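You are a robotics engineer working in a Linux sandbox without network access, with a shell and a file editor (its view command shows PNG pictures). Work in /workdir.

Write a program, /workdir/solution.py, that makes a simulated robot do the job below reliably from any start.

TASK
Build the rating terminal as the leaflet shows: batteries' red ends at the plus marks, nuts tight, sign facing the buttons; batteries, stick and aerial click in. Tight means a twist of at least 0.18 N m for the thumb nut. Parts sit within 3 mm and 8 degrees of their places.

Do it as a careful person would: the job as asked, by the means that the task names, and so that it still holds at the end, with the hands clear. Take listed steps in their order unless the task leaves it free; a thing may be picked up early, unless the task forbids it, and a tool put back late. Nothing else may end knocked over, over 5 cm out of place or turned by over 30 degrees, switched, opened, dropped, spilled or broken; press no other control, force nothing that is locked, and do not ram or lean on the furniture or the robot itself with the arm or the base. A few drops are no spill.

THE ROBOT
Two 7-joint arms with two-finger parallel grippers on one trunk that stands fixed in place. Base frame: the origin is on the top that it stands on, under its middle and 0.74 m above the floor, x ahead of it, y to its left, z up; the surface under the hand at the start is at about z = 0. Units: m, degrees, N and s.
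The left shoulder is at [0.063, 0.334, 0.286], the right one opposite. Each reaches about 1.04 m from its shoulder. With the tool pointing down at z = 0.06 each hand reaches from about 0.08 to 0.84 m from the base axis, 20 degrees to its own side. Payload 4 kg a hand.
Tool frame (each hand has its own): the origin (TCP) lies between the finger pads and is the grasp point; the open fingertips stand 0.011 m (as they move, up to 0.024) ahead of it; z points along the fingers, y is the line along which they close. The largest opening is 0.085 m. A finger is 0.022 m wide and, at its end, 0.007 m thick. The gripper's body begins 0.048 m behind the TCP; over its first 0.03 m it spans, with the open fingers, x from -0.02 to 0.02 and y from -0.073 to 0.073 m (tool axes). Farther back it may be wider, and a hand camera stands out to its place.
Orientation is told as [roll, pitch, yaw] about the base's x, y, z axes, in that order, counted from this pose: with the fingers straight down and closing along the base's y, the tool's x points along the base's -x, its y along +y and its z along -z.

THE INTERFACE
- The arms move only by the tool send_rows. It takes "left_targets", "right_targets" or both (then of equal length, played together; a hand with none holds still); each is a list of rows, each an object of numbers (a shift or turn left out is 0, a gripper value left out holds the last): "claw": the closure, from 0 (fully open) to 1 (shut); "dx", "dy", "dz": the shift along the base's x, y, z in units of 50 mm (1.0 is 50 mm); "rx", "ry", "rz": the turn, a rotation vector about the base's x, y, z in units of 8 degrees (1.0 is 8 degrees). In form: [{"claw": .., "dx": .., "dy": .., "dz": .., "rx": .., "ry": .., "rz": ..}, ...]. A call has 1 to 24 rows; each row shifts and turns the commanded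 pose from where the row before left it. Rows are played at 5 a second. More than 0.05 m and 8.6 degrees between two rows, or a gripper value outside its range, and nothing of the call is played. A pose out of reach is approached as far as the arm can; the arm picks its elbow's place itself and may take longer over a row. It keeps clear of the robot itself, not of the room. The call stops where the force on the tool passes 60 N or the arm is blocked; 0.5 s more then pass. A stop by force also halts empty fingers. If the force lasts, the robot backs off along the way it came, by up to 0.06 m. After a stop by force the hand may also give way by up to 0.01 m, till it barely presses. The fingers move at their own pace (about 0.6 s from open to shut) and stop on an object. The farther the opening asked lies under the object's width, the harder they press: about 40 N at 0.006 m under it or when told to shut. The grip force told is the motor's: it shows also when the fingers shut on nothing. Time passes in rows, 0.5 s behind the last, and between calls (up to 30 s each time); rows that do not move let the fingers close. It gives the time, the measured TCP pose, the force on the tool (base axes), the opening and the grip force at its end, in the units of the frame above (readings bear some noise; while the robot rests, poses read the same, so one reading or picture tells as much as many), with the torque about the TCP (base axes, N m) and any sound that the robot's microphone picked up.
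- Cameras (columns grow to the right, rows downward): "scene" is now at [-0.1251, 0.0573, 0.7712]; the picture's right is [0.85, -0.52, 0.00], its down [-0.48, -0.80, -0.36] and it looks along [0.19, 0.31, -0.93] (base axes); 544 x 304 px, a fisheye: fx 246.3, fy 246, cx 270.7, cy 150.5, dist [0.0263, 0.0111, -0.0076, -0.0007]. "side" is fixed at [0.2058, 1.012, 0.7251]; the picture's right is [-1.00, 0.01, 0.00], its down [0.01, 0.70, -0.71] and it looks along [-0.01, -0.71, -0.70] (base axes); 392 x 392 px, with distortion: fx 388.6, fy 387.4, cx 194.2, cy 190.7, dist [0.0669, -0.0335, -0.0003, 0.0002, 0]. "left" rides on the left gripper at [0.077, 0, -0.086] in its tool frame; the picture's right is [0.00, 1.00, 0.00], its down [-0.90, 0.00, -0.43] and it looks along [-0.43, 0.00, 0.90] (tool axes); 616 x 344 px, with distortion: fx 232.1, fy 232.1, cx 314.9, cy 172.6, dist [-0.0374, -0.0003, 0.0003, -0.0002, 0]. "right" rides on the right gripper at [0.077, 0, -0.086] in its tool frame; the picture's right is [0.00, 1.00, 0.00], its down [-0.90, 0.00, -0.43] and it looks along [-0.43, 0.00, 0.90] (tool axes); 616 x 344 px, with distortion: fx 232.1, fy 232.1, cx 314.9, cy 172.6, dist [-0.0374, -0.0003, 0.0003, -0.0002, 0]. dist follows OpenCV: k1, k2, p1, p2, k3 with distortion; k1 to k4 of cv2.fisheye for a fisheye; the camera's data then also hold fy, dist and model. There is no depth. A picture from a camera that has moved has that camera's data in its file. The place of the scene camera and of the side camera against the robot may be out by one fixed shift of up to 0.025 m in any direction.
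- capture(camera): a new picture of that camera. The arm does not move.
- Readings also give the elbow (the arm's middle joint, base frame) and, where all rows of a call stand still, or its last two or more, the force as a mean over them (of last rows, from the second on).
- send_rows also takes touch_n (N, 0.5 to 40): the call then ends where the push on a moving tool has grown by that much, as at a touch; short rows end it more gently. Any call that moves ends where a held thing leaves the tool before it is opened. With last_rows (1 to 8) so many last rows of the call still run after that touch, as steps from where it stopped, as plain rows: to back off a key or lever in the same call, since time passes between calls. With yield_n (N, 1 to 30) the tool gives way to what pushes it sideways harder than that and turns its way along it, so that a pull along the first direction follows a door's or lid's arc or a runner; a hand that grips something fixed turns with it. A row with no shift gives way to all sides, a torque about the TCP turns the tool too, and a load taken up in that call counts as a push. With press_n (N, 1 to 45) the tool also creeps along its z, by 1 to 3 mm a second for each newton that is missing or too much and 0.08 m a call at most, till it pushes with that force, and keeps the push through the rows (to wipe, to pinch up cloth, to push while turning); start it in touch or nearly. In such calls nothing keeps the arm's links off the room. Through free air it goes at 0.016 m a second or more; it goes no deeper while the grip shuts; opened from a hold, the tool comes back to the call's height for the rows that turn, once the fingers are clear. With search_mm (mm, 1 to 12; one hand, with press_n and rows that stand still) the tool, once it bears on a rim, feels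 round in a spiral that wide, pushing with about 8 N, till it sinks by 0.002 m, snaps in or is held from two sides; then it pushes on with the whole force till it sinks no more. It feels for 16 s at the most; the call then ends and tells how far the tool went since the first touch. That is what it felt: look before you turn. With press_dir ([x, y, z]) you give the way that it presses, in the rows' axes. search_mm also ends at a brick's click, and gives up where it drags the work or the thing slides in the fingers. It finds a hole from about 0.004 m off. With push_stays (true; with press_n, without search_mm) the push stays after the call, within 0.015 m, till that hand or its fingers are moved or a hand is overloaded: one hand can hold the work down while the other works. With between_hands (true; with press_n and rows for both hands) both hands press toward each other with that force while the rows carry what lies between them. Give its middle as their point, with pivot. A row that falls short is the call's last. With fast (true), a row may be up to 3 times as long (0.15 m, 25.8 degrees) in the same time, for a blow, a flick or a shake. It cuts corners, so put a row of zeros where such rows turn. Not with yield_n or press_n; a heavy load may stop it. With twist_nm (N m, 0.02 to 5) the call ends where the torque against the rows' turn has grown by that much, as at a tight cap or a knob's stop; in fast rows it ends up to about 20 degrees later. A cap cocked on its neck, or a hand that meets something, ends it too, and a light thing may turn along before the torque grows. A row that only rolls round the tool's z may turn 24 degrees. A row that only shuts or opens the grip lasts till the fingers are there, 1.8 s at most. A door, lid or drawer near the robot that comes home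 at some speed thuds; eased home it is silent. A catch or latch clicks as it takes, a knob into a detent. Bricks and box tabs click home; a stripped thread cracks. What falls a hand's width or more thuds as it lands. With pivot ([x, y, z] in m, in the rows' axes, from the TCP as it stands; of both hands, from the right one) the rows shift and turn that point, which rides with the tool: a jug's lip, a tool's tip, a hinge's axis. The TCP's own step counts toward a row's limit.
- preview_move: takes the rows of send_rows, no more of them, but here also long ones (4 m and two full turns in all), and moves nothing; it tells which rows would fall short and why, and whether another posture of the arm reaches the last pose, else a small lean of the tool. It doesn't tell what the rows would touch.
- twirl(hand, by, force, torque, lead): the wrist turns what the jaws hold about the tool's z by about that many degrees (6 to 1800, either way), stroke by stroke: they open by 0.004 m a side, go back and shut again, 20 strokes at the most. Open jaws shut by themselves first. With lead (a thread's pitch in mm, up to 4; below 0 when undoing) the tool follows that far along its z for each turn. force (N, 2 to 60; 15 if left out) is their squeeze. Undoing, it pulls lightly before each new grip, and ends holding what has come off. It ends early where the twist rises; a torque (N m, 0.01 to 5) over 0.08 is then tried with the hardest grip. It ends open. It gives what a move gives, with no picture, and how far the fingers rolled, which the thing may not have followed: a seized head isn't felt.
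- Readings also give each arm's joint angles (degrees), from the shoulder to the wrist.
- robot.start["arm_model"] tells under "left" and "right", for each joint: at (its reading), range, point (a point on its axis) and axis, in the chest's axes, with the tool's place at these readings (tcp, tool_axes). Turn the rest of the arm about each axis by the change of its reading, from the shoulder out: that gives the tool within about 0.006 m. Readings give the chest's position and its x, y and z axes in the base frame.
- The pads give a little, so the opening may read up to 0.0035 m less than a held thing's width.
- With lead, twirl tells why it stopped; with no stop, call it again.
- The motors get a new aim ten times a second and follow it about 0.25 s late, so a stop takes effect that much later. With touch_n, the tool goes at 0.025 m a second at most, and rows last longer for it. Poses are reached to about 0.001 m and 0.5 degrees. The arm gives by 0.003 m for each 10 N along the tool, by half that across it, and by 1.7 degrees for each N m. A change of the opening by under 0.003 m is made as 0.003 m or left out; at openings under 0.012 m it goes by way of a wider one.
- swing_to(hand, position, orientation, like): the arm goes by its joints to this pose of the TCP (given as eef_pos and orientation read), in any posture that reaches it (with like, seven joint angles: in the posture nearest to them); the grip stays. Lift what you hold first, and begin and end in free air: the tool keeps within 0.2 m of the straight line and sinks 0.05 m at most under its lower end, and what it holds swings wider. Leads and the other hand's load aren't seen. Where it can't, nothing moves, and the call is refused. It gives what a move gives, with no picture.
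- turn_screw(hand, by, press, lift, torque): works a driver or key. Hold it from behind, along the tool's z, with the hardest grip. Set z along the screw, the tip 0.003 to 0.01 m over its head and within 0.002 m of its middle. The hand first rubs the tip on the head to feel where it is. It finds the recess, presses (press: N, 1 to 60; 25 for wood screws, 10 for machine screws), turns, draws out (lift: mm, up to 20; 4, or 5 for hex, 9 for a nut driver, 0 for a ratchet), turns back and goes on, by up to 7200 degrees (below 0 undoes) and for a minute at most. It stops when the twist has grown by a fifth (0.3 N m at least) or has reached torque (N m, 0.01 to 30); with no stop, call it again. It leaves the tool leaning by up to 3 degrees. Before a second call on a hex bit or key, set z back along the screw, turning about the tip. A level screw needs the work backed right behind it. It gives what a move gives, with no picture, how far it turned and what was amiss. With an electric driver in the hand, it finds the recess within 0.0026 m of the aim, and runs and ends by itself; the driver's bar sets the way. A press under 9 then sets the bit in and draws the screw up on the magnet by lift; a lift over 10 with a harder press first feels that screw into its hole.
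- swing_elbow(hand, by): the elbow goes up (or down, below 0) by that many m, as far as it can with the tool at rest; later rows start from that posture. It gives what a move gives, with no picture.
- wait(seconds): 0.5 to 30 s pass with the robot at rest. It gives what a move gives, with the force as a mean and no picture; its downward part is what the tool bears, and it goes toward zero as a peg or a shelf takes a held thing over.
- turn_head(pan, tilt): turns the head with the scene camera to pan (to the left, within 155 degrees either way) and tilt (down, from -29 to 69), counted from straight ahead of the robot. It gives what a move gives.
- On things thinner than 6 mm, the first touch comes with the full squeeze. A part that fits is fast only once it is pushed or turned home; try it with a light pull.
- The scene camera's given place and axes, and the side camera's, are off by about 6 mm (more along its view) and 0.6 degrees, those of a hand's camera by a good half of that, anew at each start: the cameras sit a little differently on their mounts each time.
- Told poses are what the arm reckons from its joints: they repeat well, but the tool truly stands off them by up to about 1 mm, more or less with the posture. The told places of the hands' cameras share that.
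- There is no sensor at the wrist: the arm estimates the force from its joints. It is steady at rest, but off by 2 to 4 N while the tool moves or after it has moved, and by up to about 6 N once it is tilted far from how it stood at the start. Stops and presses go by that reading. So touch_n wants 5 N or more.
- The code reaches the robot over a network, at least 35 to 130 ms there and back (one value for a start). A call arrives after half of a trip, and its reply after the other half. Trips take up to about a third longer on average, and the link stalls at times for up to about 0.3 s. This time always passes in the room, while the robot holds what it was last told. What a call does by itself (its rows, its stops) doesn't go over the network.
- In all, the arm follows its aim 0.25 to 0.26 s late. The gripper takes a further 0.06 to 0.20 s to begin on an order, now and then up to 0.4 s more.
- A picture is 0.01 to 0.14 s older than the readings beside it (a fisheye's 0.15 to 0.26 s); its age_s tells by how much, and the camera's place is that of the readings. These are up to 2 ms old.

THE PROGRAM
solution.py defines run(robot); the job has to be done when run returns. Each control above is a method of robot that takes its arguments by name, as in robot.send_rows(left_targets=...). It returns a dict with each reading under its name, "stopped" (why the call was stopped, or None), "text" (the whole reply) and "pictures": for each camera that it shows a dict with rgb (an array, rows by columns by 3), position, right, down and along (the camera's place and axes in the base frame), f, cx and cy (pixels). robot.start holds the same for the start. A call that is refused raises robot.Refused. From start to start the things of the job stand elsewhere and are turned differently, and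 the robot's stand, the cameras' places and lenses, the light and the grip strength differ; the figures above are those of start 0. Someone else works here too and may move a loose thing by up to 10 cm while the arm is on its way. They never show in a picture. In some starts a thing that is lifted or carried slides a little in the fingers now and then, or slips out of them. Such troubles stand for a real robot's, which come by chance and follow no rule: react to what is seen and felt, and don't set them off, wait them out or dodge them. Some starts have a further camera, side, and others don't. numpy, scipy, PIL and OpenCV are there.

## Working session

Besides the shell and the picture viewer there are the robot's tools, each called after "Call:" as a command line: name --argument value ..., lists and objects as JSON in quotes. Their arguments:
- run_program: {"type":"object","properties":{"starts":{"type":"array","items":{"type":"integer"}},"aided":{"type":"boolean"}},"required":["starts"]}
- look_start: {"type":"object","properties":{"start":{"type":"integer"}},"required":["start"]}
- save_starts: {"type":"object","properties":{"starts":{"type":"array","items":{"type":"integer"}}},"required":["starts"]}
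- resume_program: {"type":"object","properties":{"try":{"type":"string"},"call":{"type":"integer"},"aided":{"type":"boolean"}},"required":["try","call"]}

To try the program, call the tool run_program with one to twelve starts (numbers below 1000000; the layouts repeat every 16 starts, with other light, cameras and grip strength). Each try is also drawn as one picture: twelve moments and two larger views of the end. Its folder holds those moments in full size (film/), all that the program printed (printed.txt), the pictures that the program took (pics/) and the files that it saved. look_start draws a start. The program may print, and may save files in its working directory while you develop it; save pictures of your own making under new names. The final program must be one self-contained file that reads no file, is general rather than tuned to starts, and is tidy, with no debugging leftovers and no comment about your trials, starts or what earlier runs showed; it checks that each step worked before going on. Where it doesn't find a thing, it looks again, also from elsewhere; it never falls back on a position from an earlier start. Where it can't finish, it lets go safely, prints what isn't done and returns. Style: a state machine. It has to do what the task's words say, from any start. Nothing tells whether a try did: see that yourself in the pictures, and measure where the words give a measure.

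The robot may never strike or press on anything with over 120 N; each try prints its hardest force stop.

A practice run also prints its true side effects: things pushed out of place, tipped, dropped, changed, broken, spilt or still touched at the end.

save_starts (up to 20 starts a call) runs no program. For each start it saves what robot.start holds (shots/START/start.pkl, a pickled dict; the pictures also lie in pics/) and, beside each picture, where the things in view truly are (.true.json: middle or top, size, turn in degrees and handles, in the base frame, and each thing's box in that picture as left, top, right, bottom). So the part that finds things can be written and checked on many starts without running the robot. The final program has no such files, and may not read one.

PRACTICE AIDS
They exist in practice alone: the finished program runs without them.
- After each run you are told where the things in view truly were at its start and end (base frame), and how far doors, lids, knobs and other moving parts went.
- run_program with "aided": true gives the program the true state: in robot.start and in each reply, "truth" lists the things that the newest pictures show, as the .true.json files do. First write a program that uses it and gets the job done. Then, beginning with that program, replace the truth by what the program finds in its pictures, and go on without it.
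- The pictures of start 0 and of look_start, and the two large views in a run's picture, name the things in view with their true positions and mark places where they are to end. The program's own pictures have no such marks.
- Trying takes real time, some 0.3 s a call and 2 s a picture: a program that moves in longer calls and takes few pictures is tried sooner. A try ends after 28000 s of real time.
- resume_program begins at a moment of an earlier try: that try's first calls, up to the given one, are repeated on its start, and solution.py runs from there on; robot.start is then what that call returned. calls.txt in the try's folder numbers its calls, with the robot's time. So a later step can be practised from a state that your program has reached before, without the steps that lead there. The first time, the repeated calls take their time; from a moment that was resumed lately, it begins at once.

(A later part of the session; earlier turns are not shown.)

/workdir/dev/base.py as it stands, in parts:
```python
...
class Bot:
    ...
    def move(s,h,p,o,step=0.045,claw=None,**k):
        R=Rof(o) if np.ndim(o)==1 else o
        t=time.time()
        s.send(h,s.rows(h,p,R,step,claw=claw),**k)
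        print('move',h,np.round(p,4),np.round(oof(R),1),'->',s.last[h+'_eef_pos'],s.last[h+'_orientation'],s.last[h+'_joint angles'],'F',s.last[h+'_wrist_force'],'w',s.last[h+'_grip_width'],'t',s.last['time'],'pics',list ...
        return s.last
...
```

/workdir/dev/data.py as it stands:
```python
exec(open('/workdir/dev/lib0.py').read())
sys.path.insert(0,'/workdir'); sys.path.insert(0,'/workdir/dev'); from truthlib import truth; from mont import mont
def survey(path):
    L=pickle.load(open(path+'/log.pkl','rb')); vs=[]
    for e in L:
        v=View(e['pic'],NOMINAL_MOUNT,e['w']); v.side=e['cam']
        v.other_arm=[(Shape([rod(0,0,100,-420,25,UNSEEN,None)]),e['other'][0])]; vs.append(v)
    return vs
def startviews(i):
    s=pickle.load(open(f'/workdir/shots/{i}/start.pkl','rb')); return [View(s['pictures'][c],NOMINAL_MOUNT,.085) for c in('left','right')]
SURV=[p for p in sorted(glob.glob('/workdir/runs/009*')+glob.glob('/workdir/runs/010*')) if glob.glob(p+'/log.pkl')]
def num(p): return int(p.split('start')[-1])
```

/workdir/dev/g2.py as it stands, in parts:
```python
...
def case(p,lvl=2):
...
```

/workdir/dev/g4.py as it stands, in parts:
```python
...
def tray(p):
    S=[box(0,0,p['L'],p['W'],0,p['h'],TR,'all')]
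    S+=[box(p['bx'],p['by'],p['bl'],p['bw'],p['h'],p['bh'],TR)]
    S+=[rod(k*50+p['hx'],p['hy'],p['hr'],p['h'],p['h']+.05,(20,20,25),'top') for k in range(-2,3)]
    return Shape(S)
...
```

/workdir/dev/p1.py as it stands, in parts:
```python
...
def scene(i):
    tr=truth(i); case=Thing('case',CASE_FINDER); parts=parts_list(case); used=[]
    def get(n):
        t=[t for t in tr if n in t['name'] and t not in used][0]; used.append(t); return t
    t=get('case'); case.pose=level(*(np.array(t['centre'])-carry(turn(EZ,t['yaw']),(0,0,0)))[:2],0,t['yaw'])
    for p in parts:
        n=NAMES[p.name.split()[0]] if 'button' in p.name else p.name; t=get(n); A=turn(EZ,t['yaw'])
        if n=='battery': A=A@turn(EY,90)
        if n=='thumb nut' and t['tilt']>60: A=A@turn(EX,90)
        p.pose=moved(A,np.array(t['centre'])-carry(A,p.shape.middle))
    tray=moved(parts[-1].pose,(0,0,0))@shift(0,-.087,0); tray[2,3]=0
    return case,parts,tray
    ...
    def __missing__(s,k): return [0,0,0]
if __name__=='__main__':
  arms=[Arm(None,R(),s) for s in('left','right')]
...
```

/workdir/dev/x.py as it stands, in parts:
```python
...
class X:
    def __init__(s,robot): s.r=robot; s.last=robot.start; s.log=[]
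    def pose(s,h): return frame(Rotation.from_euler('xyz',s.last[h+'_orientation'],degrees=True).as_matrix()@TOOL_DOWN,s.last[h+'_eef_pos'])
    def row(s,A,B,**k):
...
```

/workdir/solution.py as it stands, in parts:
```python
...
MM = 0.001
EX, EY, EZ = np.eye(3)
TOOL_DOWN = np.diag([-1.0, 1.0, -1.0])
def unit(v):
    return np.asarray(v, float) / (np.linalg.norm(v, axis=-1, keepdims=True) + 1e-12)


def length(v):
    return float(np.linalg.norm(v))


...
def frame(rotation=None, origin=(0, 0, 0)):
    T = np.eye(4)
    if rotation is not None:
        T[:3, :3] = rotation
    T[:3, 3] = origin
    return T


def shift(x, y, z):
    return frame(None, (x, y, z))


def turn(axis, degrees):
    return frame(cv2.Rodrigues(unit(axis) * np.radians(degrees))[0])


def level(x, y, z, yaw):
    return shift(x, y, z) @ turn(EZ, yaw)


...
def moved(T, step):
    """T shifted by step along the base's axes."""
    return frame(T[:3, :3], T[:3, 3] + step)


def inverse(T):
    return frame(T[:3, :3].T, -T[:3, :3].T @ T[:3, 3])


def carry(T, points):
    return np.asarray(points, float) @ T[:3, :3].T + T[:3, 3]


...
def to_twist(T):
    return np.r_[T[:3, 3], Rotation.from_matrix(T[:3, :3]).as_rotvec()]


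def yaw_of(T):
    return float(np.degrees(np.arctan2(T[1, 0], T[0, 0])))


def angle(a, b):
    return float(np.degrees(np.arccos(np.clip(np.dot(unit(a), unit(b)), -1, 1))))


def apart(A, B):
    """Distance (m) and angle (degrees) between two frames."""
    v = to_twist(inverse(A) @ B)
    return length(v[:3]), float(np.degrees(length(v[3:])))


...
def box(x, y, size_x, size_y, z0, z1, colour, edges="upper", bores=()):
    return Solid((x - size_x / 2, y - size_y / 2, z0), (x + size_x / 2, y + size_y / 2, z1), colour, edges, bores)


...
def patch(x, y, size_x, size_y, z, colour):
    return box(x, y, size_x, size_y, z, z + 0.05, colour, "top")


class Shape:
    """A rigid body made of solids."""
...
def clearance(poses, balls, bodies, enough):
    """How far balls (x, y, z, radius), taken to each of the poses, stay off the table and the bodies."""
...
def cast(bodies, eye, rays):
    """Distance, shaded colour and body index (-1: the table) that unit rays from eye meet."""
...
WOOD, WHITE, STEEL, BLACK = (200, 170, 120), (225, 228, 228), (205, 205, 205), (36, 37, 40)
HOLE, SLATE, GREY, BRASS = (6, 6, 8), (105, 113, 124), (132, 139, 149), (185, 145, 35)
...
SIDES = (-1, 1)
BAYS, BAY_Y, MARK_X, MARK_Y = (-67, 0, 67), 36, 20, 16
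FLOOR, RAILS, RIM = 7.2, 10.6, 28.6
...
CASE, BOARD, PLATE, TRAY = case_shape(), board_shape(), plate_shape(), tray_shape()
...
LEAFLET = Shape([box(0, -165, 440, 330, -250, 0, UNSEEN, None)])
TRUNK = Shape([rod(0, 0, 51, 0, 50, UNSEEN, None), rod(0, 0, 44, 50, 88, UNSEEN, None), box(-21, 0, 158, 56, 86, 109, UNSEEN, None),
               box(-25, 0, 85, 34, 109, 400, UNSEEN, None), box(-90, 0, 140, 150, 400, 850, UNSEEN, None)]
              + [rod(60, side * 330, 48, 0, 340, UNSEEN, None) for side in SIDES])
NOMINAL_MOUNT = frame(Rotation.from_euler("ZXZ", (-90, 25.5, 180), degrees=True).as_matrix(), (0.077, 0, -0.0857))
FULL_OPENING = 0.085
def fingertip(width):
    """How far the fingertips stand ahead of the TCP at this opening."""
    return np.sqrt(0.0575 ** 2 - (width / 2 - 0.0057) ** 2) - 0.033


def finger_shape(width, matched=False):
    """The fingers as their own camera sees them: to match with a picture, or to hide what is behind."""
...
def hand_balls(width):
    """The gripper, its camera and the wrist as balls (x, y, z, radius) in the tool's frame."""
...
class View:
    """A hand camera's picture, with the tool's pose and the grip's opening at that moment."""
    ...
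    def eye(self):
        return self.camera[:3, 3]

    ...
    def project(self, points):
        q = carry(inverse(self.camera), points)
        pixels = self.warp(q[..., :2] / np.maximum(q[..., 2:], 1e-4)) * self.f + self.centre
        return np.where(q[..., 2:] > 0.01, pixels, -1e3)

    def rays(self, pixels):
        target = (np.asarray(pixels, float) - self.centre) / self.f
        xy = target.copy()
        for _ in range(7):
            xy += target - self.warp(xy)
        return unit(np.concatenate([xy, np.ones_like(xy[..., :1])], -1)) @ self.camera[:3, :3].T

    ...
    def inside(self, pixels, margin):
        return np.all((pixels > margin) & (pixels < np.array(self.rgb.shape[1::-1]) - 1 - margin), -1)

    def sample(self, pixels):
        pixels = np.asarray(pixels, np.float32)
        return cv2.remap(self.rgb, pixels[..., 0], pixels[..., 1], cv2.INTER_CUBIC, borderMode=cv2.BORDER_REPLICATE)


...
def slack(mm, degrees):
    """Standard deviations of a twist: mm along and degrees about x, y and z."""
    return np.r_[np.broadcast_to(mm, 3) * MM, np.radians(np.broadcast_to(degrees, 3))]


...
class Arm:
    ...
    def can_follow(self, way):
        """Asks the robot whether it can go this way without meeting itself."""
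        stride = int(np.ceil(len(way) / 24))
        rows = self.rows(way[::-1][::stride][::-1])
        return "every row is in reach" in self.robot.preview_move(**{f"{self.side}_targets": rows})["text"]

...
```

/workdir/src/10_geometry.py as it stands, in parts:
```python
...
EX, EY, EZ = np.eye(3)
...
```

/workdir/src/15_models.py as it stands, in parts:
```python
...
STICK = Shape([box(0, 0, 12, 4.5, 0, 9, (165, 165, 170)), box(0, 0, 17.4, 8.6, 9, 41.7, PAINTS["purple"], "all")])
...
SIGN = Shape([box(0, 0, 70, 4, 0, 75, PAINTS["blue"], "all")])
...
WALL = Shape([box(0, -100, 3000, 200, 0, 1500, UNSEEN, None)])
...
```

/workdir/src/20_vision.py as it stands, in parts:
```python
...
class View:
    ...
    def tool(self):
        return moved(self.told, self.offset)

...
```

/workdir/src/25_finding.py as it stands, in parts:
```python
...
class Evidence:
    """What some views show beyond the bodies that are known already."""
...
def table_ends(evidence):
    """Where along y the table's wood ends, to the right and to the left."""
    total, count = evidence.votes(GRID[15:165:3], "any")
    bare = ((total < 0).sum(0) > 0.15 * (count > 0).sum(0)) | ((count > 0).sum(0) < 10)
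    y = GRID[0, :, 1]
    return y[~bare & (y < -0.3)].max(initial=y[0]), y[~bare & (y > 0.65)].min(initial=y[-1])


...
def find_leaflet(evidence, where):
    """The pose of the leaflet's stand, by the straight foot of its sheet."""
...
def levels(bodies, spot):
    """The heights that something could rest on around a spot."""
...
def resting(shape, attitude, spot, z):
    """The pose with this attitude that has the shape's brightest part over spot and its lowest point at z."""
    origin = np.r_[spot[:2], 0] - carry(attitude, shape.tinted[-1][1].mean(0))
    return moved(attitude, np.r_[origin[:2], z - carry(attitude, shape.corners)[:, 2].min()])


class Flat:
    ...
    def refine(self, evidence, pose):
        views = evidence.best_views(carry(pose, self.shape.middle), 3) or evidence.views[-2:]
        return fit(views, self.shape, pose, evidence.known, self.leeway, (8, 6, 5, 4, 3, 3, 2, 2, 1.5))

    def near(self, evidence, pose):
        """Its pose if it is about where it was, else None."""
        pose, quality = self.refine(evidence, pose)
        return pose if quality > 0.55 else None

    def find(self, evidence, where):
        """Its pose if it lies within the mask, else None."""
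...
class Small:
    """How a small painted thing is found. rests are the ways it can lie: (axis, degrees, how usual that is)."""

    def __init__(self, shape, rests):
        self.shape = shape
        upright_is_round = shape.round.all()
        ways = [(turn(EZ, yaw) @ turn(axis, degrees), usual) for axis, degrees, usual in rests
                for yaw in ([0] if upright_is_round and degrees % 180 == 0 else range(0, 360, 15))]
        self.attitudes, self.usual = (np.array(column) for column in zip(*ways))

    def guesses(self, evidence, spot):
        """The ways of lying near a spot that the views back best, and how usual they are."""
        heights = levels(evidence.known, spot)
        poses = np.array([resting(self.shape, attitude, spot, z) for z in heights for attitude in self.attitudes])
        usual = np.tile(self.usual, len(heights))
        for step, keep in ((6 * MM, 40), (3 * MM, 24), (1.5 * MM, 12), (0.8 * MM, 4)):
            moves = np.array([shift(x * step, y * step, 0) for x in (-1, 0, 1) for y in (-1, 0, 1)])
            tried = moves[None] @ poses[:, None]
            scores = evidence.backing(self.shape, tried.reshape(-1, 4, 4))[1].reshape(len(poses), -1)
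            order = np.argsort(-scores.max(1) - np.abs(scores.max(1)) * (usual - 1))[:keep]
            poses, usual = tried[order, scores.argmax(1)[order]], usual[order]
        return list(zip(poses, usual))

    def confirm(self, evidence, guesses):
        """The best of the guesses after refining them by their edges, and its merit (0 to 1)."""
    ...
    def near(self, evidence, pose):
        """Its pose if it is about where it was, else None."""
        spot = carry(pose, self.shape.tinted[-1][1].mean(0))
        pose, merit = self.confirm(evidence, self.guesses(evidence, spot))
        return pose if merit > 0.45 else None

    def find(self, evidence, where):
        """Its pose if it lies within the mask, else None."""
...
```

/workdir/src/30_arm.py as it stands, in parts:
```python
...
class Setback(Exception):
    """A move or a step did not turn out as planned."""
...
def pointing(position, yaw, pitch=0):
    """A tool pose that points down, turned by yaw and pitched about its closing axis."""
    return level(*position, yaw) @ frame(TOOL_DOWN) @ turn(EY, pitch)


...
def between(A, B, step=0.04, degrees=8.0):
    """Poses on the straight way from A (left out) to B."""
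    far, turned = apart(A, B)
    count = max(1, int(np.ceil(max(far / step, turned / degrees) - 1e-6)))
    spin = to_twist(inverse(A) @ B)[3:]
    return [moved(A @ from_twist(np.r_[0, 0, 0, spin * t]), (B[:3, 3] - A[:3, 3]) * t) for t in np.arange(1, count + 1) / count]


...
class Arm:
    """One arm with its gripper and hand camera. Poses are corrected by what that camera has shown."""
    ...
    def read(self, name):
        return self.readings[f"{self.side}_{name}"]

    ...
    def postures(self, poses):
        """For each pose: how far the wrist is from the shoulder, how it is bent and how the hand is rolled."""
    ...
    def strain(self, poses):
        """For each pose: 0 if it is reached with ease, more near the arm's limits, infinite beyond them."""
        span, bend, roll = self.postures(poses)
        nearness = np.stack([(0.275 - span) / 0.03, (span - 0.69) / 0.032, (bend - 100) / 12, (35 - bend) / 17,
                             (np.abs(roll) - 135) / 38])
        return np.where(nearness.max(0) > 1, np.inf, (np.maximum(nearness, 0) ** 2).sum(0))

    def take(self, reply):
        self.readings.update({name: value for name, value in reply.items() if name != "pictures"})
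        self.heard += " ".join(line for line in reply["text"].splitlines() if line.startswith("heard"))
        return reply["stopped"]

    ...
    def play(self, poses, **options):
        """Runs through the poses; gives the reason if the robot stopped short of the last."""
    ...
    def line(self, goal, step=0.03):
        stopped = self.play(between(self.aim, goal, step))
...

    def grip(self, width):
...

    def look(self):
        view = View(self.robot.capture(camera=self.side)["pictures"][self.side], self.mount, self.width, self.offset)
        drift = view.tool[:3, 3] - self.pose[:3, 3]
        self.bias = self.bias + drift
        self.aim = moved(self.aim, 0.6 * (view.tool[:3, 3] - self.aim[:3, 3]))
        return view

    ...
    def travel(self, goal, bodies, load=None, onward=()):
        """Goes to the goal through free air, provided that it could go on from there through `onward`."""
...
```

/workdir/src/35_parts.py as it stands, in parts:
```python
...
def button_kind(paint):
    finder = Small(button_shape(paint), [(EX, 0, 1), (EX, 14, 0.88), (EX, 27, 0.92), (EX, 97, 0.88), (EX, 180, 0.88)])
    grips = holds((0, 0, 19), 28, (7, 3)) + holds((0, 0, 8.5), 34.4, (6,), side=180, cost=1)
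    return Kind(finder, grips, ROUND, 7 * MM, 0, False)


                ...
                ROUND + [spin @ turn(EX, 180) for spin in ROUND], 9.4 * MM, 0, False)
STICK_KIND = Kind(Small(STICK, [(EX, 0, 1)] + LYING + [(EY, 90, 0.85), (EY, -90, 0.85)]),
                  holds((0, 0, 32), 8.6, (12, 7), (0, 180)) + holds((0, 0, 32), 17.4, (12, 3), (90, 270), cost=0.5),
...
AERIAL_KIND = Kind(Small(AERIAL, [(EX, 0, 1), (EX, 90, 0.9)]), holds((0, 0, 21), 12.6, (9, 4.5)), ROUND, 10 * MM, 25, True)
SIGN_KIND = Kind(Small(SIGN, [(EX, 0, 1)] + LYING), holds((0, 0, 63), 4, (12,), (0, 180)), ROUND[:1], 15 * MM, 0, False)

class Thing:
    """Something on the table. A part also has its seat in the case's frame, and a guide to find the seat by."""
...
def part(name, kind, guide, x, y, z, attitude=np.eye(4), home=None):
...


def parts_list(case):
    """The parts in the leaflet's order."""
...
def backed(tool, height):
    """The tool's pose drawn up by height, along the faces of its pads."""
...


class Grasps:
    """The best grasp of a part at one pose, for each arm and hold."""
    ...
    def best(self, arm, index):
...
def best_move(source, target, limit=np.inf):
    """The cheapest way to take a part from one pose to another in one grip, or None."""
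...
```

```bash
cd /workdir; python - <<'E'
p='src/30_arm.py'; s=open(p).read()
s=s.replace("(35 - bend) / 17","(20 - bend) / 17")
s=s.replace('''    def look(self):
        view = View(self.robot.capture(camera=self.side)["pictures"][self.side], self.mount, self.width, self.offset)
        drift = view.tool[:3, 3] - self.pose[:3, 3]
        self.bias = self.bias + drift
''','''    def look(self):
        view = View(self.robot.capture(camera=self.side)["pictures"][self.side], self.mount, self.width, self.offset)
        self.bias = self.bias + view.tool[:3, 3] - self.pose[:3, 3]
''')
open(p,'w').write(s)
E
cat > src/40_job.py <<'E'


# --------------------------------------------------------------------------- the job

class Job:
    """The state machine: each state is a method that does one step and gives the next state."""

    PATIENCE = 9

    def __init__(self, robot):
        self.robot = robot
        readings = dict(robot.start)
        self.left, self.right = self.arms = [Arm(robot, readings, side) for side in ("left", "right")]
        self.case, self.tray = Thing("case", CASE_FINDER), Thing("tray", TRAY_FINDER)
        self.parts = parts_list(self.case)
        self.things = [self.tray, self.case] + self.parts
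        self.furniture, self.table, self.right_end = [(TRUNK, np.eye(4))], np.ones(GRID.shape[:2], bool), -0.38
        self.views = []
        self.part = self.move = self.arm = self.held = None

    # ---- what is where

    def bodies(self, *without):
        return self.furniture + [(thing.shape, thing.pose) for thing in self.things if thing.pose is not None and thing not in without]

    def other(self, arm):
        return self.right if arm is self.left else self.left

    def set_case(self, pose):
        self.case.pose = level(*pose[:2, 3], 0, yaw_of(pose))
        for thing in self.parts:
            if thing.fitted:
                thing.pose = self.case.pose @ thing.seat

    def look(self, arm):
        view = arm.look()
        view.side, view.other_arm = arm.side, self.other(arm).bodies
        return view

    def search(self, thing, views, where):
        """Looks for a thing in the views: at its place in the tray, if it has one, and then anywhere."""
        evidence = Evidence(views, self.bodies(thing))
        if thing.home is not None and self.tray.pose is not None:
            pose, merit = thing.finder.confirm(evidence, [(self.tray.pose @ thing.home, 1)])
            if merit > 0.35:
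                return pose
        return thing.finder.find(evidence, where)

    # ---- moving about

    def parking(self, arm):
        return pointing((0.24, 0.66, 0.33), 240) if arm is self.left else pointing((0.36, max(-0.36, self.right_end + 0.26), 0.33), 190)

    def go(self, arm, goal, onward=()):
        """Takes an arm to the goal with what it holds, once the other is out of the way."""
        other = self.other(arm)
        if apart(other.aim, self.parking(other))[0] > 0.02:
            other.travel(self.parking(other), self.bodies() + arm.bodies)
        carrying = arm is self.arm and self.held is not None
        load = self.part.shape.balls(12 * MM) if carrying else None
        if carrying:
            load[:, :3] = carry(self.held, load[:, :3])
        arm.travel(goal, self.bodies(*[self.part] * carrying) + other.bodies, load, onward)

    def reachable(self, arm, poses):
        """Those of the poses that the arm reaches with room to spare, easiest first."""
        strains, balls = arm.strain(poses), hand_balls(round(arm.width, 3))
        return [poses[k] for k in np.argsort(strains.round(1), kind="stable")
                if strains[k] < np.inf and clearance([poses[k]], balls, self.bodies(), 0.02) >= 0.02]

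    # ---- the states

    def rise(self):
        for arm in self.arms:
            x, _, z = arm.pose[:3, 3]
            arm.line(moved(arm.aim, (min(0, 0.42 - x), 0, 0.34 - z)), 0.045)
        return self.survey

    def survey(self):
        """Pictures of the whole table from both hands."""
        self.views = []
        for arm, places in ((self.right, [(0.33, 0.06), (0.2, -0.02), (0.33, -0.12), (0.33, -0.34)]),
                            (self.left, [(0.33, 0.66), (0.33, 0.45), (0.33, 0.24), (0.18, 0.16)])):
            arm.grip(FULL_OPENING)
            for x, y in places:
                if y < -0.3:
                    self.right_end = table_ends(Evidence(self.views, self.furniture))[0]
                self.go(arm, pointing((x, max(y, self.right_end + 0.26), 0.3), 180, 12))
                self.views.append(self.look(arm))
        return self.find_setting

    def find_setting(self):
        """Finds the table's ends, the large things and the leaflet."""
        right_end, left_end = table_ends(Evidence(self.views, self.furniture))
        self.table = (GRID[..., 1] > right_end + 0.01) & (GRID[..., 1] < left_end - 0.01)
        self.furniture.append((WALL, shift(0, right_end, 0)))
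        for thing in self.things:
            if isinstance(thing.finder, Flat):
                thing.pose = self.search(thing, self.views, self.table)
        leaflet = find_leaflet(Evidence(self.views, self.bodies()), self.table)
        if leaflet is not None:
            self.furniture.append((LEAFLET, leaflet))
        return self.calibrate

    def calibrate(self):
        """Finds how each camera sits on its hand, from views of the case all round."""
        for arm in self.arms:
            views = []
            for yaw, opening in ((100, 0.085), (180, 0.03), (260, 0.06), (340, 0.015)):
                away = self.case.pose[:3, 3] - arm.shoulder
                yaw += np.degrees(np.arctan2(away[1], away[0])) - 40
                poses = [moved(pointing(self.case.pose[:3, 3], yaw, pitch) @ shift(0.02, 0, -far), out * unit(away * (1, 1, 0)))
                         for far in (0.14, 0.18) for pitch in (0, -15, 15) for out in (0, -0.05, 0.05, -0.1, 0.1)]
                arm.grip(opening)
                self.go(arm, self.reachable(arm, poses)[0])
                views.append(self.look(arm))
            arm.mount, pose = calibrate(views, CASE, self.case.pose, self.furniture)
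            arm.offset = arm.offset - pose[2, 3] * EZ
            self.set_case(pose)
            for view in self.views + views:
                if view.side == arm.side:
                    view.mount, view.offset = arm.mount, arm.offset
        self.read_marks(views)
        return self.find_parts

    def read_marks(self, views):
        """Turns each battery's seat so that its red end lies at the bay's plus mark."""
        spots = np.array([(x, y, 0) for x in range(-3, 4) for y in range(-3, 4)]) * MM
        for battery in self.parts[:len(BAYS)]:
            redness = 0
            for side, view in itertools.product(SIDES, views):
                pixels = view.project(carry(self.case.pose, spots + (battery.seat[0, 3] + side * MARK_X * MM, MARK_Y * MM, FLOOR * MM)))
                colours = view.sample(pixels[None])[0]
                redness += side * np.clip(colours[:, 0] - colours[:, 1], 0, None) @ view.inside(pixels, 1)
            battery.seat = frame(turn(EY, np.copysign(90, redness))[:3, :3], battery.seat[:3, 3])

    def find_parts(self):
        for thing in self.things:
            if isinstance(thing.finder, Flat) and thing.pose is not None and thing is not self.case:
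                thing.pose = thing.finder.refine(Evidence(self.views, self.bodies(thing)), thing.pose)[0]
        for thing in sorted(self.parts, key=lambda thing: (thing.home is None, "button" not in thing.name)):
            if thing.pose is None:
                thing.pose = self.search(thing, self.views, self.table)
        return self.choose

    def choose(self):
        self.part = next((thing for thing in self.parts if not thing.fitted), None)
        return self.finish if self.part is None else self.approach

    def plan(self):
        thing = self.part
        bodies, whim = self.bodies(thing), 0.7 * thing.tries
        source = Grasps(thing.kind, thing.pose, self.arms, bodies, 1, whim)
        return best_move(source, Grasps(thing.kind, self.case.pose @ thing.seat, self.arms, bodies, 2.5, whim))

    def approach(self):
        """Looks at the part from beside and from above its grasp."""
        self.move = self.plan()
        arm, grasp = self.arm, _ = self.move.arm, self.move.pick
        grasp = self.move.pick
        arm.grip(max(grasp.opening, 0.04))
        asides = [backed(grasp.tool, 0.1) @ shift(x, side * y, 0) for x, y in ((0, 0.08), (-0.03, 0.05)) for side in SIDES]
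        self.views = []
        for pose in self.reachable(arm, asides)[:1] + [backed(grasp.tool, HOVER)]:
            self.go(arm, pose)
            self.views.append(self.look(arm))
        self.part.pose = self.part.finder.near(Evidence(self.views, self.bodies(self.part)), self.part.pose)
        return self.pick

    def pick(self):
        thing = self.part
        self.move = self.plan()
        arm, grasp = self.move.arm, self.move.pick
        self.arm = arm
        arm.grip(grasp.opening)
        self.go(arm, backed(grasp.tool, HOVER))
        arm.line(backed(grasp.tool, 0.03))
        stopped = arm.play(between(arm.aim, grasp.tool, 0.005), touch_n=9)
        if stopped:
            raise Setback(stopped)
        arm.grip(0)
        if abs(arm.width - self.move.hold.width) > 3.5 * MM:
            raise Setback("missed")
        self.held = inverse(arm.pose) @ thing.pose
        self.held[1, 3] = (inverse(grasp.tool) @ thing.pose)[1, 3]
        arm.line(moved(arm.aim, 0.02 * EZ), 0.007)
        arm.line(moved(arm.aim, 0.03 * EZ))
        return self.bring

    def placing(self, goal, height):
        return moved(goal @ self.move.place.spin @ inverse(self.move.pick.spin) @ inverse(self.held), height * EZ)

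    def bring(self):
        self.go(self.arm, self.placing(self.move.goal, self.part.kind.depth + 0.025))
        return self.align

    def align(self):
        thing, arm = self.part, self.arm
        for height in (0.008, 0.002):
            view = self.look(arm)
            about = frame(view.tool[:3, :3], carry(view.tool, (0, 0, fingertip(arm.width) - 5 * MM)))
            pose, quality = fit([view], thing.shape, view.tool @ self.held, self.bodies(thing), slack((2, 0.5, 1), (0.7, 3, 1)),
                                (6, 5, 4, 3, 3, 2, 2, 1.5), about)
            self.held = inverse(view.tool) @ pose
            guide = thing.guide
            others = self.bodies(thing, guide) + [(thing.shape, pose)]
            seen, quality = fit([view], guide.shape, guide.pose, others, slack((3, 3, 0.7), (0.2, 0.2, 1.5)), (9, 7, 5, 4, 3, 2, 2, 1.5))
            seen = seen if guide is self.case else seen @ inverse(guide.seat)
            self.set_case(seen)
            self.goal = seen @ thing.seat
            arm.line(self.placing(self.goal, thing.kind.depth + height), 0.008)
        return self.insert

    def short(self):
        """How far the held part stands above its seat."""
        return (self.arm.pose @ self.held)[2, 3] - self.goal[2, 3]

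    def insert(self):
        arm, kind = self.arm, self.part.kind
        arm.play(between(arm.aim, self.placing(self.goal, -0.003), 0.0015), touch_n=6)
        if self.short() > max(kind.depth - 2.5 * MM, 0) and self.part.name != "thumb nut":
            arm.play([arm.aim] * 3, press_n=max(kind.push, 10), search_mm=3, press_dir=[0, 0, -1])
        if kind.push:
            arm.play([arm.aim] * 6, press_n=kind.push, press_dir=[0, 0, -1])
        return self.tighten if self.part.name == "thumb nut" else self.release

    def tighten(self):
        arm = self.arm
        for _ in range(4):
            reply = self.robot.twirl(hand=arm.side, by=1440, force=25, torque=0.3, lead=1.0)
            arm.take(reply)
            if "turned" not in reply["text"]:
                break
        arm.aim = arm.pose
        return self.release

    def release(self):
        arm = self.arm
        arm.grip(self.move.place.opening)
        self.held = None
        arm.line(backed(arm.aim, HOVER), 0.02)
        self.part.fitted = True
        self.set_case(self.case.pose)
        self.look(arm)
        return self.choose

    def finish(self):
        self.go(self.left, self.parking(self.left))
        return None

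    def run(self):
        state = self.rise
        while state is not None:
            state = state()


def run(robot):
    Job(robot).run()
E
cat > dev/harness.py <<'E'

# ======================= dev harness (not part of the final program)
import pickle, sys, types, io, os, glob, time
_G=globals(); _m=types.ModuleType(__name__); _m.__dict__.update(_G); sys.modules[__name__]=_m
np.set_printoptions(precision=2,suppress=True,linewidth=200)
_LOG=open('log.txt','w')
def log(*a): print(*a,file=_LOG,flush=True)
def _consts():
    c={}
    for k,v in _G.items():
        if isinstance(v,(Shape,Flat,Small,Kind)): c[k]=v
    return c
class _Spy:
    def __init__(s,r): s._r=r; s.start=r.start; s.Refused=r.Refused; s.n=0; s.t=r.start['time']; s.last=None; s.truth=r.start.get('truth')
    def __getattr__(s,name):
        def f(**k):
            s.n+=1
            try: r=getattr(s._r,name)(**k)
            except s.Refused as e: log('   REFUSED',name,e); raise
            s.t=r.get('time',s.t)
            if r.get('truth'): s.truth=r['truth']
            if name=='capture': s.last=s.n; return r
            extra=[l for l in r['text'].split('\n') if l and not l.startswith(('left_','right_','chest','head','time','truth','every row'))]
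            opt={a:b for a,b in k.items() if not a.endswith('targets') and a!='press_dir'}
            h=k.get('hand') or ('left' if 'left_targets' in k else 'right')
            rows=k.get(h+'_targets',[]); claw=rows and 'claw' in rows[-1]
            if name=='preview_move':
                if extra: log(f'   #{s.n} preview',extra)
            elif extra or opt or (claw and rows[-1]['claw']>.99) or VERBOSE:
                log(f'   #{s.n} {s.t} {h[0]} {name if name!="send_rows" else len(rows)}',opt,'p',np.array(r[h+'_eef_pos'])*1e3,'F',r[h+'_wrist_force'],'M',r[h+'_torque'],'w',r[h+'_grip_width'],r[h+'_grasp_force'],*extra,*([r[h+'_joint angles']] if VERBOSE else []))
            return r
        return f
def _save(job,state):
    ids={id(v):k for k,v in _consts().items()}; ids[id(job.robot)]='ROBOT'
    class P(pickle.Pickler):
        def persistent_id(s,o): return ids.get(id(o))
    os.makedirs('states',exist_ok=True)
    tones={id(v):v.__dict__.pop('tones',None) for v in job.views}
    for v in job.views: v.rgb=v.rgb.astype(np.uint8)
    P(open(f'states/{job.robot.n:04d}_{state.__name__}.pkl','wb')).dump((job,state.__name__,job.robot.n))
    for v in job.views:
        v.rgb=v.rgb.astype(np.float32)
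        if tones[id(v)] is not None: v.tones=tones[id(v)]
def _load(path,robot):
    c=dict(_consts(),ROBOT=robot)
    class U(pickle.Unpickler):
        def persistent_load(s,k): return c[k]
        def find_class(s,m,n): return _G[n] if n in _G and m.startswith(('<run','__main')) else super().find_class(m,n)
    job,name,n=U(open(path,'rb')).load()
    for v in job.views: v.rgb=v.rgb.astype(np.float32)
    return job,name,n
_fit=fit; _SPY=None; _STATE=''
def fit(views,shape,T,others,leeway,spans,about=None,expected=None):
    T2,q=_fit(views,shape,T,others,leeway,spans,about,expected)
    if _STATE in('align',):
        A=about if about is not None else frame(None,carry(T,shape.middle)); d=to_twist(inverse(A)@T2@inverse(T)@A)
        log(f'     fit#{_SPY.last} {"held" if about is not None else "guide"} q={q:.2f} d',d[:3]*1e3,np.degrees(d[3:]))
    return T2,q
def _truth(job,t):
    if t is None or t.pose is None: return ''
    c=carry(t.pose,t.shape.middle); s=f'{c*1e3} tip{angle(t.pose[:3,2],EZ):.0f}'
    tr=job.robot.truth
    if tr:
        x=min(tr,key=lambda x:length(c-x['centre'])); s+=f' | {x["name"]} {np.round((x["centre"]-c)*1e3,1)} t{x["tilt"]}'
    return s
def run(robot):
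    global _SPY,_STATE
    _SPY=spy=_Spy(robot)
    if RESUME and robot.start['time']>0:
        job,name,spy.n=_load(RESUME,spy); state=getattr(job,name); job.left.readings.update({k:v for k,v in robot.start.items() if k!='pictures'})
        fresh=parts_list(job.case)
        for a,b in zip(job.parts,fresh):
            a.kind,a.finder,a.shape,a.home=b.kind,b.finder,b.shape,b.home; a.seat[:3,3]=b.seat[:3,3]
    else:
        job=Job(spy); state=job.rise
    while state is not None:
        _STATE=state.__name__; _save(job,state); t0=time.process_time()
        if STOP(job,state): break
        log(f'[{spy.n} t={spy.t}] {_STATE}',job.part.name if job.part else '',_truth(job,job.part) if _STATE in('pick','choose','approach') else '')
        if _STATE=='bring': m=job.move; log('     move',m.arm.side,f'cost {m.cost:.1f} tilt {angle(m.pick.tool[:3,2],-EZ):.0f},{angle(m.place.tool[:3,2],-EZ):.0f} open {m.pick.opening*1e3:.0f},{m.place.opening*1e3:.0f}',np.array(m.arm.postures([m.place.tool])).ravel())
        if _STATE in('insert','release','tighten') and job.held is not None: log(f'     short {job.short()*1e3:.1f}')
        state=job.step(state) if hasattr(job,'step') else state()
        if _STATE=='find_parts':
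            for t in job.things: log('    ',t.name,_truth(job,t))
        if _STATE=='calibrate':
            for a in job.arms: d=to_twist(inverse(NOMINAL_MOUNT)@a.mount); log('    ',a.side,d[:3]*1e3,np.degrees(d[3:]),a.offset*1e3)
        if time.process_time()-t0>4: log(f'     cpu {time.process_time()-t0:.0f}')
    print('fitted',sum(t.fitted for t in job.parts),'time',spy.t)
E
cat > dev/mk.sh <<'E'
#!/bin/bash
# usage: mk.sh [RESUME path] [STOP expr] [VERBOSE]
cd /workdir; cat src/[0-4]*.py dev/harness.py > solution.py
R=${1:+$(realpath $1)}
echo "RESUME='$R'; VERBOSE=${3:-0}; STOP=lambda job,state: ${2:-False}" >> solution.py
[ -n "$EXTRA" ] && cat $EXTRA >> solution.py
python -m py_compile solution.py && rm -rf __pycache__
E
dev/mk.sh "" "state.__name__=='tighten'"; python dev/p1.py 0 3 7 12 | cut -c1-220
```

```text
0 batR1/15,15 batR6/15,0 batL0 swiL1/15,15 redL1/15,15 oraR0 yelR1 teaR0 greR0 facL0 thuL1 thuL0 memL0 aerR0 sigL0 0.4
3 batL1 batR1/15,15 batR1 swiL2/15,15 redL1/15,15 oraR4/30,30 yelR1/15,15 teaR1/15,15 greR0 facL1/15,15 thuL0 thuR0 memL0 aerR1 sigL0 0.1
7 batR2/15,15 batR0 batL1 swiL1/15,15 redR1 oraR0 yelL1/15,15 teaR0 greL0 fac=NONE thuR0 thuL1/15,15 memR1 aerL0 sigL1/15,15 0.3
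12 batR1 batL19/45,45 batR2/15,15 swiL1/15,15 redL0 oraR1/15,15 yelL1/15,15 teaR1/15,15 greR1/15,15 facL1/15,15 thuL0 thuR1/15,15 memR0 aerR0 sigR0 0.7
```

Call:
run_program --starts '[0]' --aided true

```text
start 0: the program crashed; ended at 0 s after 0 calls; force stops 0; side effects: none; picture: runs/011_start0/film.png
truly, at the start (base frame, m): terminal case middle [0.303, 0.271, 0.022], turned -71.0 degrees; switch board middle [0.373, 0.579, 0.02], turned -92.0 degrees; face plate middle [0.183, 0.601, 0.024], turned -153.0 degrees; one-star button middle [0.114, -0.076, 0.015], turned -27.0 degrees; two-star button middle [0.145, 0.188, 0.015], turned 175.0 degrees; three-star button middle [0.215, -0.125, 0.02], turned -90.0 degrees; four-star button middle [0.087, 0.032, 0.015], turned 72.0 degrees; five-star button middle [0.215, -0.025, 0.02], turned -90.0 degrees; counter sign middle [0.38, -0.025, 0.05], turned -90.0 degrees; battery middle [0.138, 0.246, 0.007], turned -24.0 degrees; battery middle [0.397, 0.06, 0.019], turned 98.0 degrees; battery middle [0.194, -0.188, 0.007], turned -90.0 degrees; thumb nut middle [0.281, 0.02, 0.019], turned -9.0 degrees; thumb nut middle [0.296, -0.053, 0.019], turned -127.0 degrees; memory stick middle [0.37, 0.065, 0.025], turned -90.0 degrees; aerial middle [0.37, -0.115, 0.052], turned -90.0 degrees
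truly, at the end (base frame, m): terminal case middle [0.303, 0.271, 0.022], turned -71.0 degrees; switch board middle [0.373, 0.579, 0.02], turned -92.0 degrees; face plate middle [0.183, 0.601, 0.024], turned -153.0 degrees; one-star button middle [0.114, -0.076, 0.015], turned -27.0 degrees; two-star button middle [0.145, 0.188, 0.015], turned 175.0 degrees; three-star button middle [0.215, -0.125, 0.02], turned -90.0 degrees; four-star button middle [0.087, 0.032, 0.015], turned 72.0 degrees; five-star button middle [0.215, -0.025, 0.02], turned -90.0 degrees; counter sign middle [0.38, -0.025, 0.05], turned -90.0 degrees; battery middle [0.138, 0.246, 0.007], turned -24.0 degrees; battery middle [0.397, 0.06, 0.019], turned 98.0 degrees; battery middle [0.194, -0.188, 0.007], turned -90.0 degrees; thumb nut middle [0.281, 0.02, 0.019], turned -9.0 degrees; thumb nut middle [0.296, -0.053, 0.019], turned -127.0 degrees; memory stick middle [0.37, 0.065, 0.025], turned -90.0 degrees; aerial middle [0.37, -0.115, 0.052], turned -90.0 degrees
Traceback (most recent call last):
  File "solution.py", line 1530, in run
    _STATE=state.__name__; _save(job,state); t0=time.process_time()
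                           ~~~~~^^^^^^^^^^^
  File "solution.py", line 1493, in _save
    P(open(f'states/{job.robot.n:04d}_{state.__name__}.pkl','wb')).dump((job,state.__name__,job.robot.n))
    ~~~~~~~~~~~~~~~~~~~~~~~~~~~~~~~~~~~~~~~~~~~~~~~~~~~~~~~~~~~~~~~~~~~^^^^^^^^^^^^^^^^^^^^^^^^^^^^^^^^^^
_pickle.PicklingError: Can't pickle <class '<run_path>.Job'>: import of module '<run_path>' failed
```

```bash
cd /workdir; python - <<'E'
p='dev/harness.py'; s=open(p).read()
s=s.replace("_G=globals(); _m=types.ModuleType(__name__); _m.__dict__.update(_G); sys.modules[__name__]=_m",
"""_G=globals(); _m=types.ModuleType('sol'); _m.__dict__.update(_G); sys.modules['sol']=_m
for _v in list(_G.values()):
    if isinstance(_v,type) and _v.__module__==__name__: _v.__module__='sol'""")
s=s.replace("m.startswith(('<run','__main'))","m=='sol'")
open(p,'w').write(s)
E
cat > dev/mock.py <<'E'
# crude kinematic stand-in for the robot, to catch program errors offline
import sys,os,runpy
exec(open('/workdir/dev/p1.py').read().split("if __name__")[0])
class Refused(Exception): pass
class Mock:
    Refused=Refused
    def __init__(s,i):
        s.case,s.parts,s.tray=scene(i); s0=pickle.load(open(f'/workdir/shots/{i}/start.pkl','rb')); s.pic=s0['pictures']['left']; s.t=0
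        s.T={h:pointing(s0[h+'_eef_pos'],0) for h in('left','right')}; s.w={h:.085 for h in s.T}; s.hold={}; s.start=s.reply(); s.n=0; s.events={}
        s.rays=None
    def reply(s,stopped=None,text='every row is in reach'):
        r=dict(time=s.t,stopped=stopped,text=text+'\n'+(stopped or ''),pictures={})
        for h,T in s.T.items():
            r.update({h+'_eef_pos':list(T[:3,3]),h+'_orientation':list(Rotation.from_matrix(T[:3,:3]@TOOL_DOWN).as_euler('xyz',degrees=True)),h+'_grip_width':s.w[h],h+'_grasp_force':0,h+'_wrist_force':[0,0,0],h+'_torque':[0,0,0],h+'_elbow':[0.1,.33 if h=='left' else -.33,.7],h+'_joint angles':[0]*7})
        return r
    def preview_move(s,**k): return s.reply()
    def wait(s,**k): return s.reply()
    def floor(s,p):
        for q in parts_list(s.case):
            g=s.case.pose@q.seat
            if q.name==p.name and length((g-p.pose)[:2,3])<.004: return g[2,3]-p.pose[2,3]
        return levels([(TRAY,s.tray)],p.pose[:3,3])[0]-carry(p.pose,p.shape.corners)[:,2].min()
    def send_rows(s,**k):
        h='left' if 'left_targets' in k else 'right'; text=''; stopped=None
        for r in k[h+'_targets']:
            s.t+=.2; T=s.T[h]; g=lambda *a:np.array([r.get(x,0) for x in a],float)
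            assert length(g('dx','dy','dz'))<=(3 if k.get('fast') else 1) and length(g('rx','ry','rz'))<=(3.2 if k.get('fast') else 1.075) or (length(g('rx','ry','rz'))<=3 and abs(unit(g('rx','ry','rz'))@T[:3,2])>.999),r
            s.T[h]=frame(Rotation.from_rotvec(g('rx','ry','rz')*8,degrees=True).as_matrix()@T[:3,:3],T[:3,3]+g('dx','dy','dz')*.05-(.003*EZ if 'press_n' in k else 0))
            if h in s.hold:
                p,H=s.hold[h]; p.pose=s.T[h]@H; d=s.floor(p)
                if d>1e-4 and ('touch_n' in k or 'press_n' in k):
                    s.T[h]=moved(s.T[h],d*EZ); p.pose=s.T[h]@H; text='heard: snap'
                    if 'touch_n' in k: stopped='changed by as much as was asked'; break
            if 'claw' in r:
                w=(1-r['claw'])*.085
                if w>s.w[h]: s.hold.pop(h,None)
                else:
                    for p in s.parts:
                        q=carry(inverse(s.T[h])@p.pose,p.shape.balls(.002)[:,:3]); q=q[(abs(q[:,0])<.011)&(q[:,2]<fingertip(w+.02))&(q[:,2]>-.015)&(abs(q[:,1])<s.w[h]/2+.001)]
                        if len(q) and np.ptp(q[:,1])>w:
                            w=np.ptp(q[:,1]); H=inverse(s.T[h])@p.pose; H[1,3]-=(q[:,1].max()+q[:,1].min())/2; s.hold[h]=(p,H); p.pose=s.T[h]@H
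                s.w[h]=w
        s.n+=1
        if s.n in s.events: stopped=s.events[s.n](s,h) or stopped
        return s.reply(stopped,text)
    def twirl(s,**k): s.hold.clear(); s.w[k['hand']]+=.008; return s.reply(text='twist')
    def capture(s,camera):
        C=s.T[camera]@NOMINAL_MOUNT; p=dict(s.pic,position=C[:3,3],right=C[:3,0],down=C[:3,1],along=C[:3,2]); v=View(p,NOMINAL_MOUNT,s.w[camera])
        if s.rays is None: s.rays=v.rays(np.stack(np.meshgrid(np.arange(616.),np.arange(344.)),-1).reshape(-1,2))@C[:3,:3]
        b=[(TRUNK,np.eye(4)),(TRAY,s.tray),(CASE,s.case.pose),(Shape([box(0,-100,3000,200,0,1500,WHITE)]),shift(0,-.55,0)),(Shape([box(0,100,3000,200,0,1,GREY)]),shift(0,.95,0)),
           (Shape([box(0,95,430,190,0,20,WHITE)]),level(.5,.2,0,-88)),(finger_shape(s.w[camera],True),s.T[camera])]+[(q.shape,q.pose) for q in s.parts]
        b+=[(Shape([patch(x+20,16,2.6,9,FLOOR,(235,60,50)) for x in BAYS]),s.case.pose)]
        p['rgb']=cv2.GaussianBlur(cast(b,C[:3,3],s.rays@C[:3,:3].T)[1].reshape(344,616,3),(0,0),.8).astype(np.uint8)
        r=s.reply(); r['pictures']={camera:p}; return r
if __name__=='__main__':
    os.makedirs('/tmp/mock',exist_ok=True); os.chdir('/tmp/mock'); m=Mock(int(sys.argv[1]))
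    if sys.argv[2:]: exec(sys.argv[2])
    runpy.run_path('/workdir/solution.py')['run'](m)
E
dev/mk.sh "" "state.__name__=='tighten'"; time python dev/mock.py 0 2>&1 | tail -5; head -60 /tmp/mock/log.txt | cut -c1-200
```

```text
fitted 10 time 202.99999999999702
[0 t=0] rise  
[2 t=0.4] survey  
     cpu 4
[32 t=17.59999999999997] find_setting  
     cpu 6
[32 t=17.59999999999997] calibrate  
     left [ 0.   -0.06 -0.07] [-0.03  0.   -0.  ] [ 0.    0.   -0.06]
     right [-0.02 -0.04 -0.07] [-0.02  0.01  0.  ] [ 0.    0.   -0.07]
     cpu 9
[66 t=41.800000000000054] find_parts  
     tray [292.79 -25.05  14.32] tip0
     case [303.   270.99  21.5 ] tip0
     battery [396.94  59.97  18.84] tip90
     battery [137.99 245.96   6.88] tip90
     battery [ 193.77 -188.24    6.33] tip91
     switch board [372.94 578.94  19.9 ] tip0
     red button [113.76 -76.02  14.71] tip1
     orange button [144.84 187.97  15.21] tip0
     yellow button [ 215.64 -123.86   24.58] tip1
     teal button [86.97 32.03 15.2 ] tip0
     green button [215.47 -24.25  23.43] tip1
     face plate [182.68 600.99  23.78] tip0
     thumb nut [295.76 -53.12  18.82] tip0
     thumb nut [280.86  19.96  18.78] tip1
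     memory stick [369.89  65.03  24.56] tip1
     aerial [ 369.98 -115.07   51.6 ] tip0
     sign [380.   -25.    49.83] tip0
     cpu 16
[66 t=41.800000000000054] choose  
[66 t=41.800000000000054] approach battery [396.94  59.97  18.84] tip90
[75 t=51.000000000000185] pick battery [397.02  59.79  18.56] tip90
   #80 52.80000000000021 l 6 {'touch_n': 9} p [402.09  62.86  38.88] F [0, 0, 0] M [0, 0, 0] w 0.020000000000000007 0
   #81 53.00000000000021 l 1 {} p [402.09  62.86  38.88] F [0, 0, 0] M [0, 0, 0] w 0.013914191959418974 0
[83 t=53.800000000000225] bring battery 
     move left cost 6.4 tilt 21,15 open 20,26 [  0.29  24.27 -27.59]
[85 t=58.40000000000029] align battery 
     fit#86 held q=0.97 d [-0.04  0.02 -0.12] [0.   0.37 0.02]
     fit#86 guide q=0.99 d [ 0.    0.02 -0.04] [ 0.03  0.02 -0.  ]
     fit#88 held q=0.97 d [-0.06 -0.01  0.09] [-0.   -0.01 -0.04]
     fit#88 guide q=0.99 d [ 0.02 -0.04 -0.03] [0.02 0.01 0.01]
[89 t=59.2000000000003] insert battery 
     short 9.0
   #90 60.60000000000032 l 8 {'touch_n': 6} p [316.03 343.75  39.61] F [0, 0, 0] M [0, 0, 0] w 0.013914191959418974 0 heard: snap changed by as much as was asked
   #91 61.80000000000034 l 6 {'press_n': 25} p [316.03 343.75  39.61] F [0, 0, 0] M [0, 0, 0] w 0.013914191959418974 0 heard: snap
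[91 t=61.80000000000034] release battery 
     short -0.3
[94 t=62.60000000000035] choose battery [315.23 346.05  19.  ] tip90
[94 t=62.60000000000035] approach battery [137.99 245.96   6.88] tip90
[103 t=70.20000000000046] pick battery [137.89 246.12   6.63] tip90
   #108 72.20000000000049 r 6 {'touch_n': 9} p [139.85 245.22  27.69] F [0, 0, 0] M [0, 0, 0] w 0.026000000000000002 0
   #109 72.40000000000049 r 1 {} p [139.85 245.22  27.69] F [0, 0, 0] M [0, 0, 0] w 0.013895443221935071 0
[111 t=73.2000000000005] bring battery 
     move right cost 1.3 tilt 15,15 open 26,26 [   0.62   47.24 -121.84]
[113 t=74.60000000000052] align battery 
     fit#114 held q=0.96 d [-0.03 -0.04 -0.26] [ 0.01 -0.44  0.07]
     fit#114 guide q=0.99 d [0.01 0.04 0.01] [ 0.04  0.05 -0.02]
     fit#116 held q=0.97 d [-0.08  0.01  0.17] [-0.01  0.04 -0.11]
     fit#116 guide q=0.99 d [ 0.02 -0.15  0.  ] [0.02 0.01 0.03]
[117 t=75.40000000000053] insert battery 
     short 9.0
real	1m6.674s
user	1m31.042s
sys	0m0.685s
```

```bash
cd /workdir; python - <<'E'
p='src/25_finding.py'; s=open(p).read()
s=s.replace('''rests are the ways it can lie: (axis, degrees, how usual that is)."""''','''

    rests are the ways it can lie: (axis, degrees about it, how usual that is, mm that it sinks into a hole).
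    """''').replace("is found. \n\n","is found.\n\n")
s=s.replace('''        ways = [(turn(EZ, yaw) @ turn(axis, degrees), usual) for axis, degrees, usual in rests''','''        ways = [(turn(EZ, yaw) @ turn(axis, degrees), usual, sum(sunk) * MM) for axis, degrees, usual, *sunk in rests''')
s=s.replace("self.attitudes, self.usual = (","self.attitudes, self.usual, self.sunk = (")
s=s.replace('''resting(self.shape, attitude, spot, z) for z in heights for attitude in self.attitudes])''','''resting(self.shape, attitude, spot, max(z - sunk, 0))
                          for z in heights for attitude, sunk in zip(self.attitudes, self.sunk)])''')
open(p,'w').write(s)
p='src/35_parts.py'; s=open(p).read()
s=s.replace("[(EX, 0, 1), (EX, 14","[(EX, 0, 1, 7), (EX, 0, 0.95), (EX, 14")
s=s.replace("Small(STICK, [(EX, 0, 1)]","Small(STICK, [(EX, 0, 1, 8)]").replace("Small(SIGN, [(EX, 0, 1)]","Small(SIGN, [(EX, 0, 1, 16)]")
open(p,'w').write(s)
E
cat > dev/p2.py <<'E'
exec(open('/workdir/dev/p1.py').read().split("if __name__")[0])
arms=[Arm(None,R(),s) for s in('left','right')]
case,parts,tray=scene(0)
for k in (0,3,4):
  p=parts[k]; bodies=[(TRUNK,np.eye(4)),(TRAY,tray),(CASE,case.pose)]+[(q.shape,q.pose) for q in parts if q is not p]
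  A,B=Grasps(p.kind,p.pose,arms,bodies),Grasps(p.kind,case.pose@p.seat,arms,bodies,2.5)
  for a in arms: print(p.name,a.side,[(round(A.least[a][i].min(),1).item(),round(float(A.best(a,i).cost),1),round(B.least[a][i].min(),1).item(),round(float(B.best(a,i).cost),1)) for i in range(4)])
E
python dev/p2.py; dev/mk.sh "" "state.__name__=='tighten'"
```

```text
battery left [(inf, inf, 1.0, 1.1), (inf, inf, 0.9, 1.0), (inf, inf, 0.6, 0.7), (inf, inf, 0.6, 0.6)]
battery right [(0.2, 0.8, 5.1, 5.1), (0.2, 0.8, 5.1, 5.1), (0.4, 0.4, 0.9, 0.9), (0.4, 0.4, 0.9, 0.9)]
switch board left [(0.0, 0.0, inf, inf), (0.3, 0.3, 0.6, 0.6), (0.4, 0.4, 2.3, 2.3), (1.0, 1.0, 2.5, 2.5)]
switch board right [(inf, inf, 0.0, 0.0), (inf, inf, 0.8, 0.8), (inf, inf, 0.7, 0.7), (inf, inf, 2.6, 2.6)]
red button left [(0.0, 0.0, inf, inf), (0.0, 0.0, inf, inf), (0.3, 0.3, 0.6, 0.6), (0.3, 0.3, 0.6, 0.6)]
red button right [(0.8, 0.8, 0.4, 0.4), (0.6, 0.6, 0.4, 0.4), (0.3, 0.3, 0.8, 0.8), (0.3, 0.3, 0.8, 0.8)]
```

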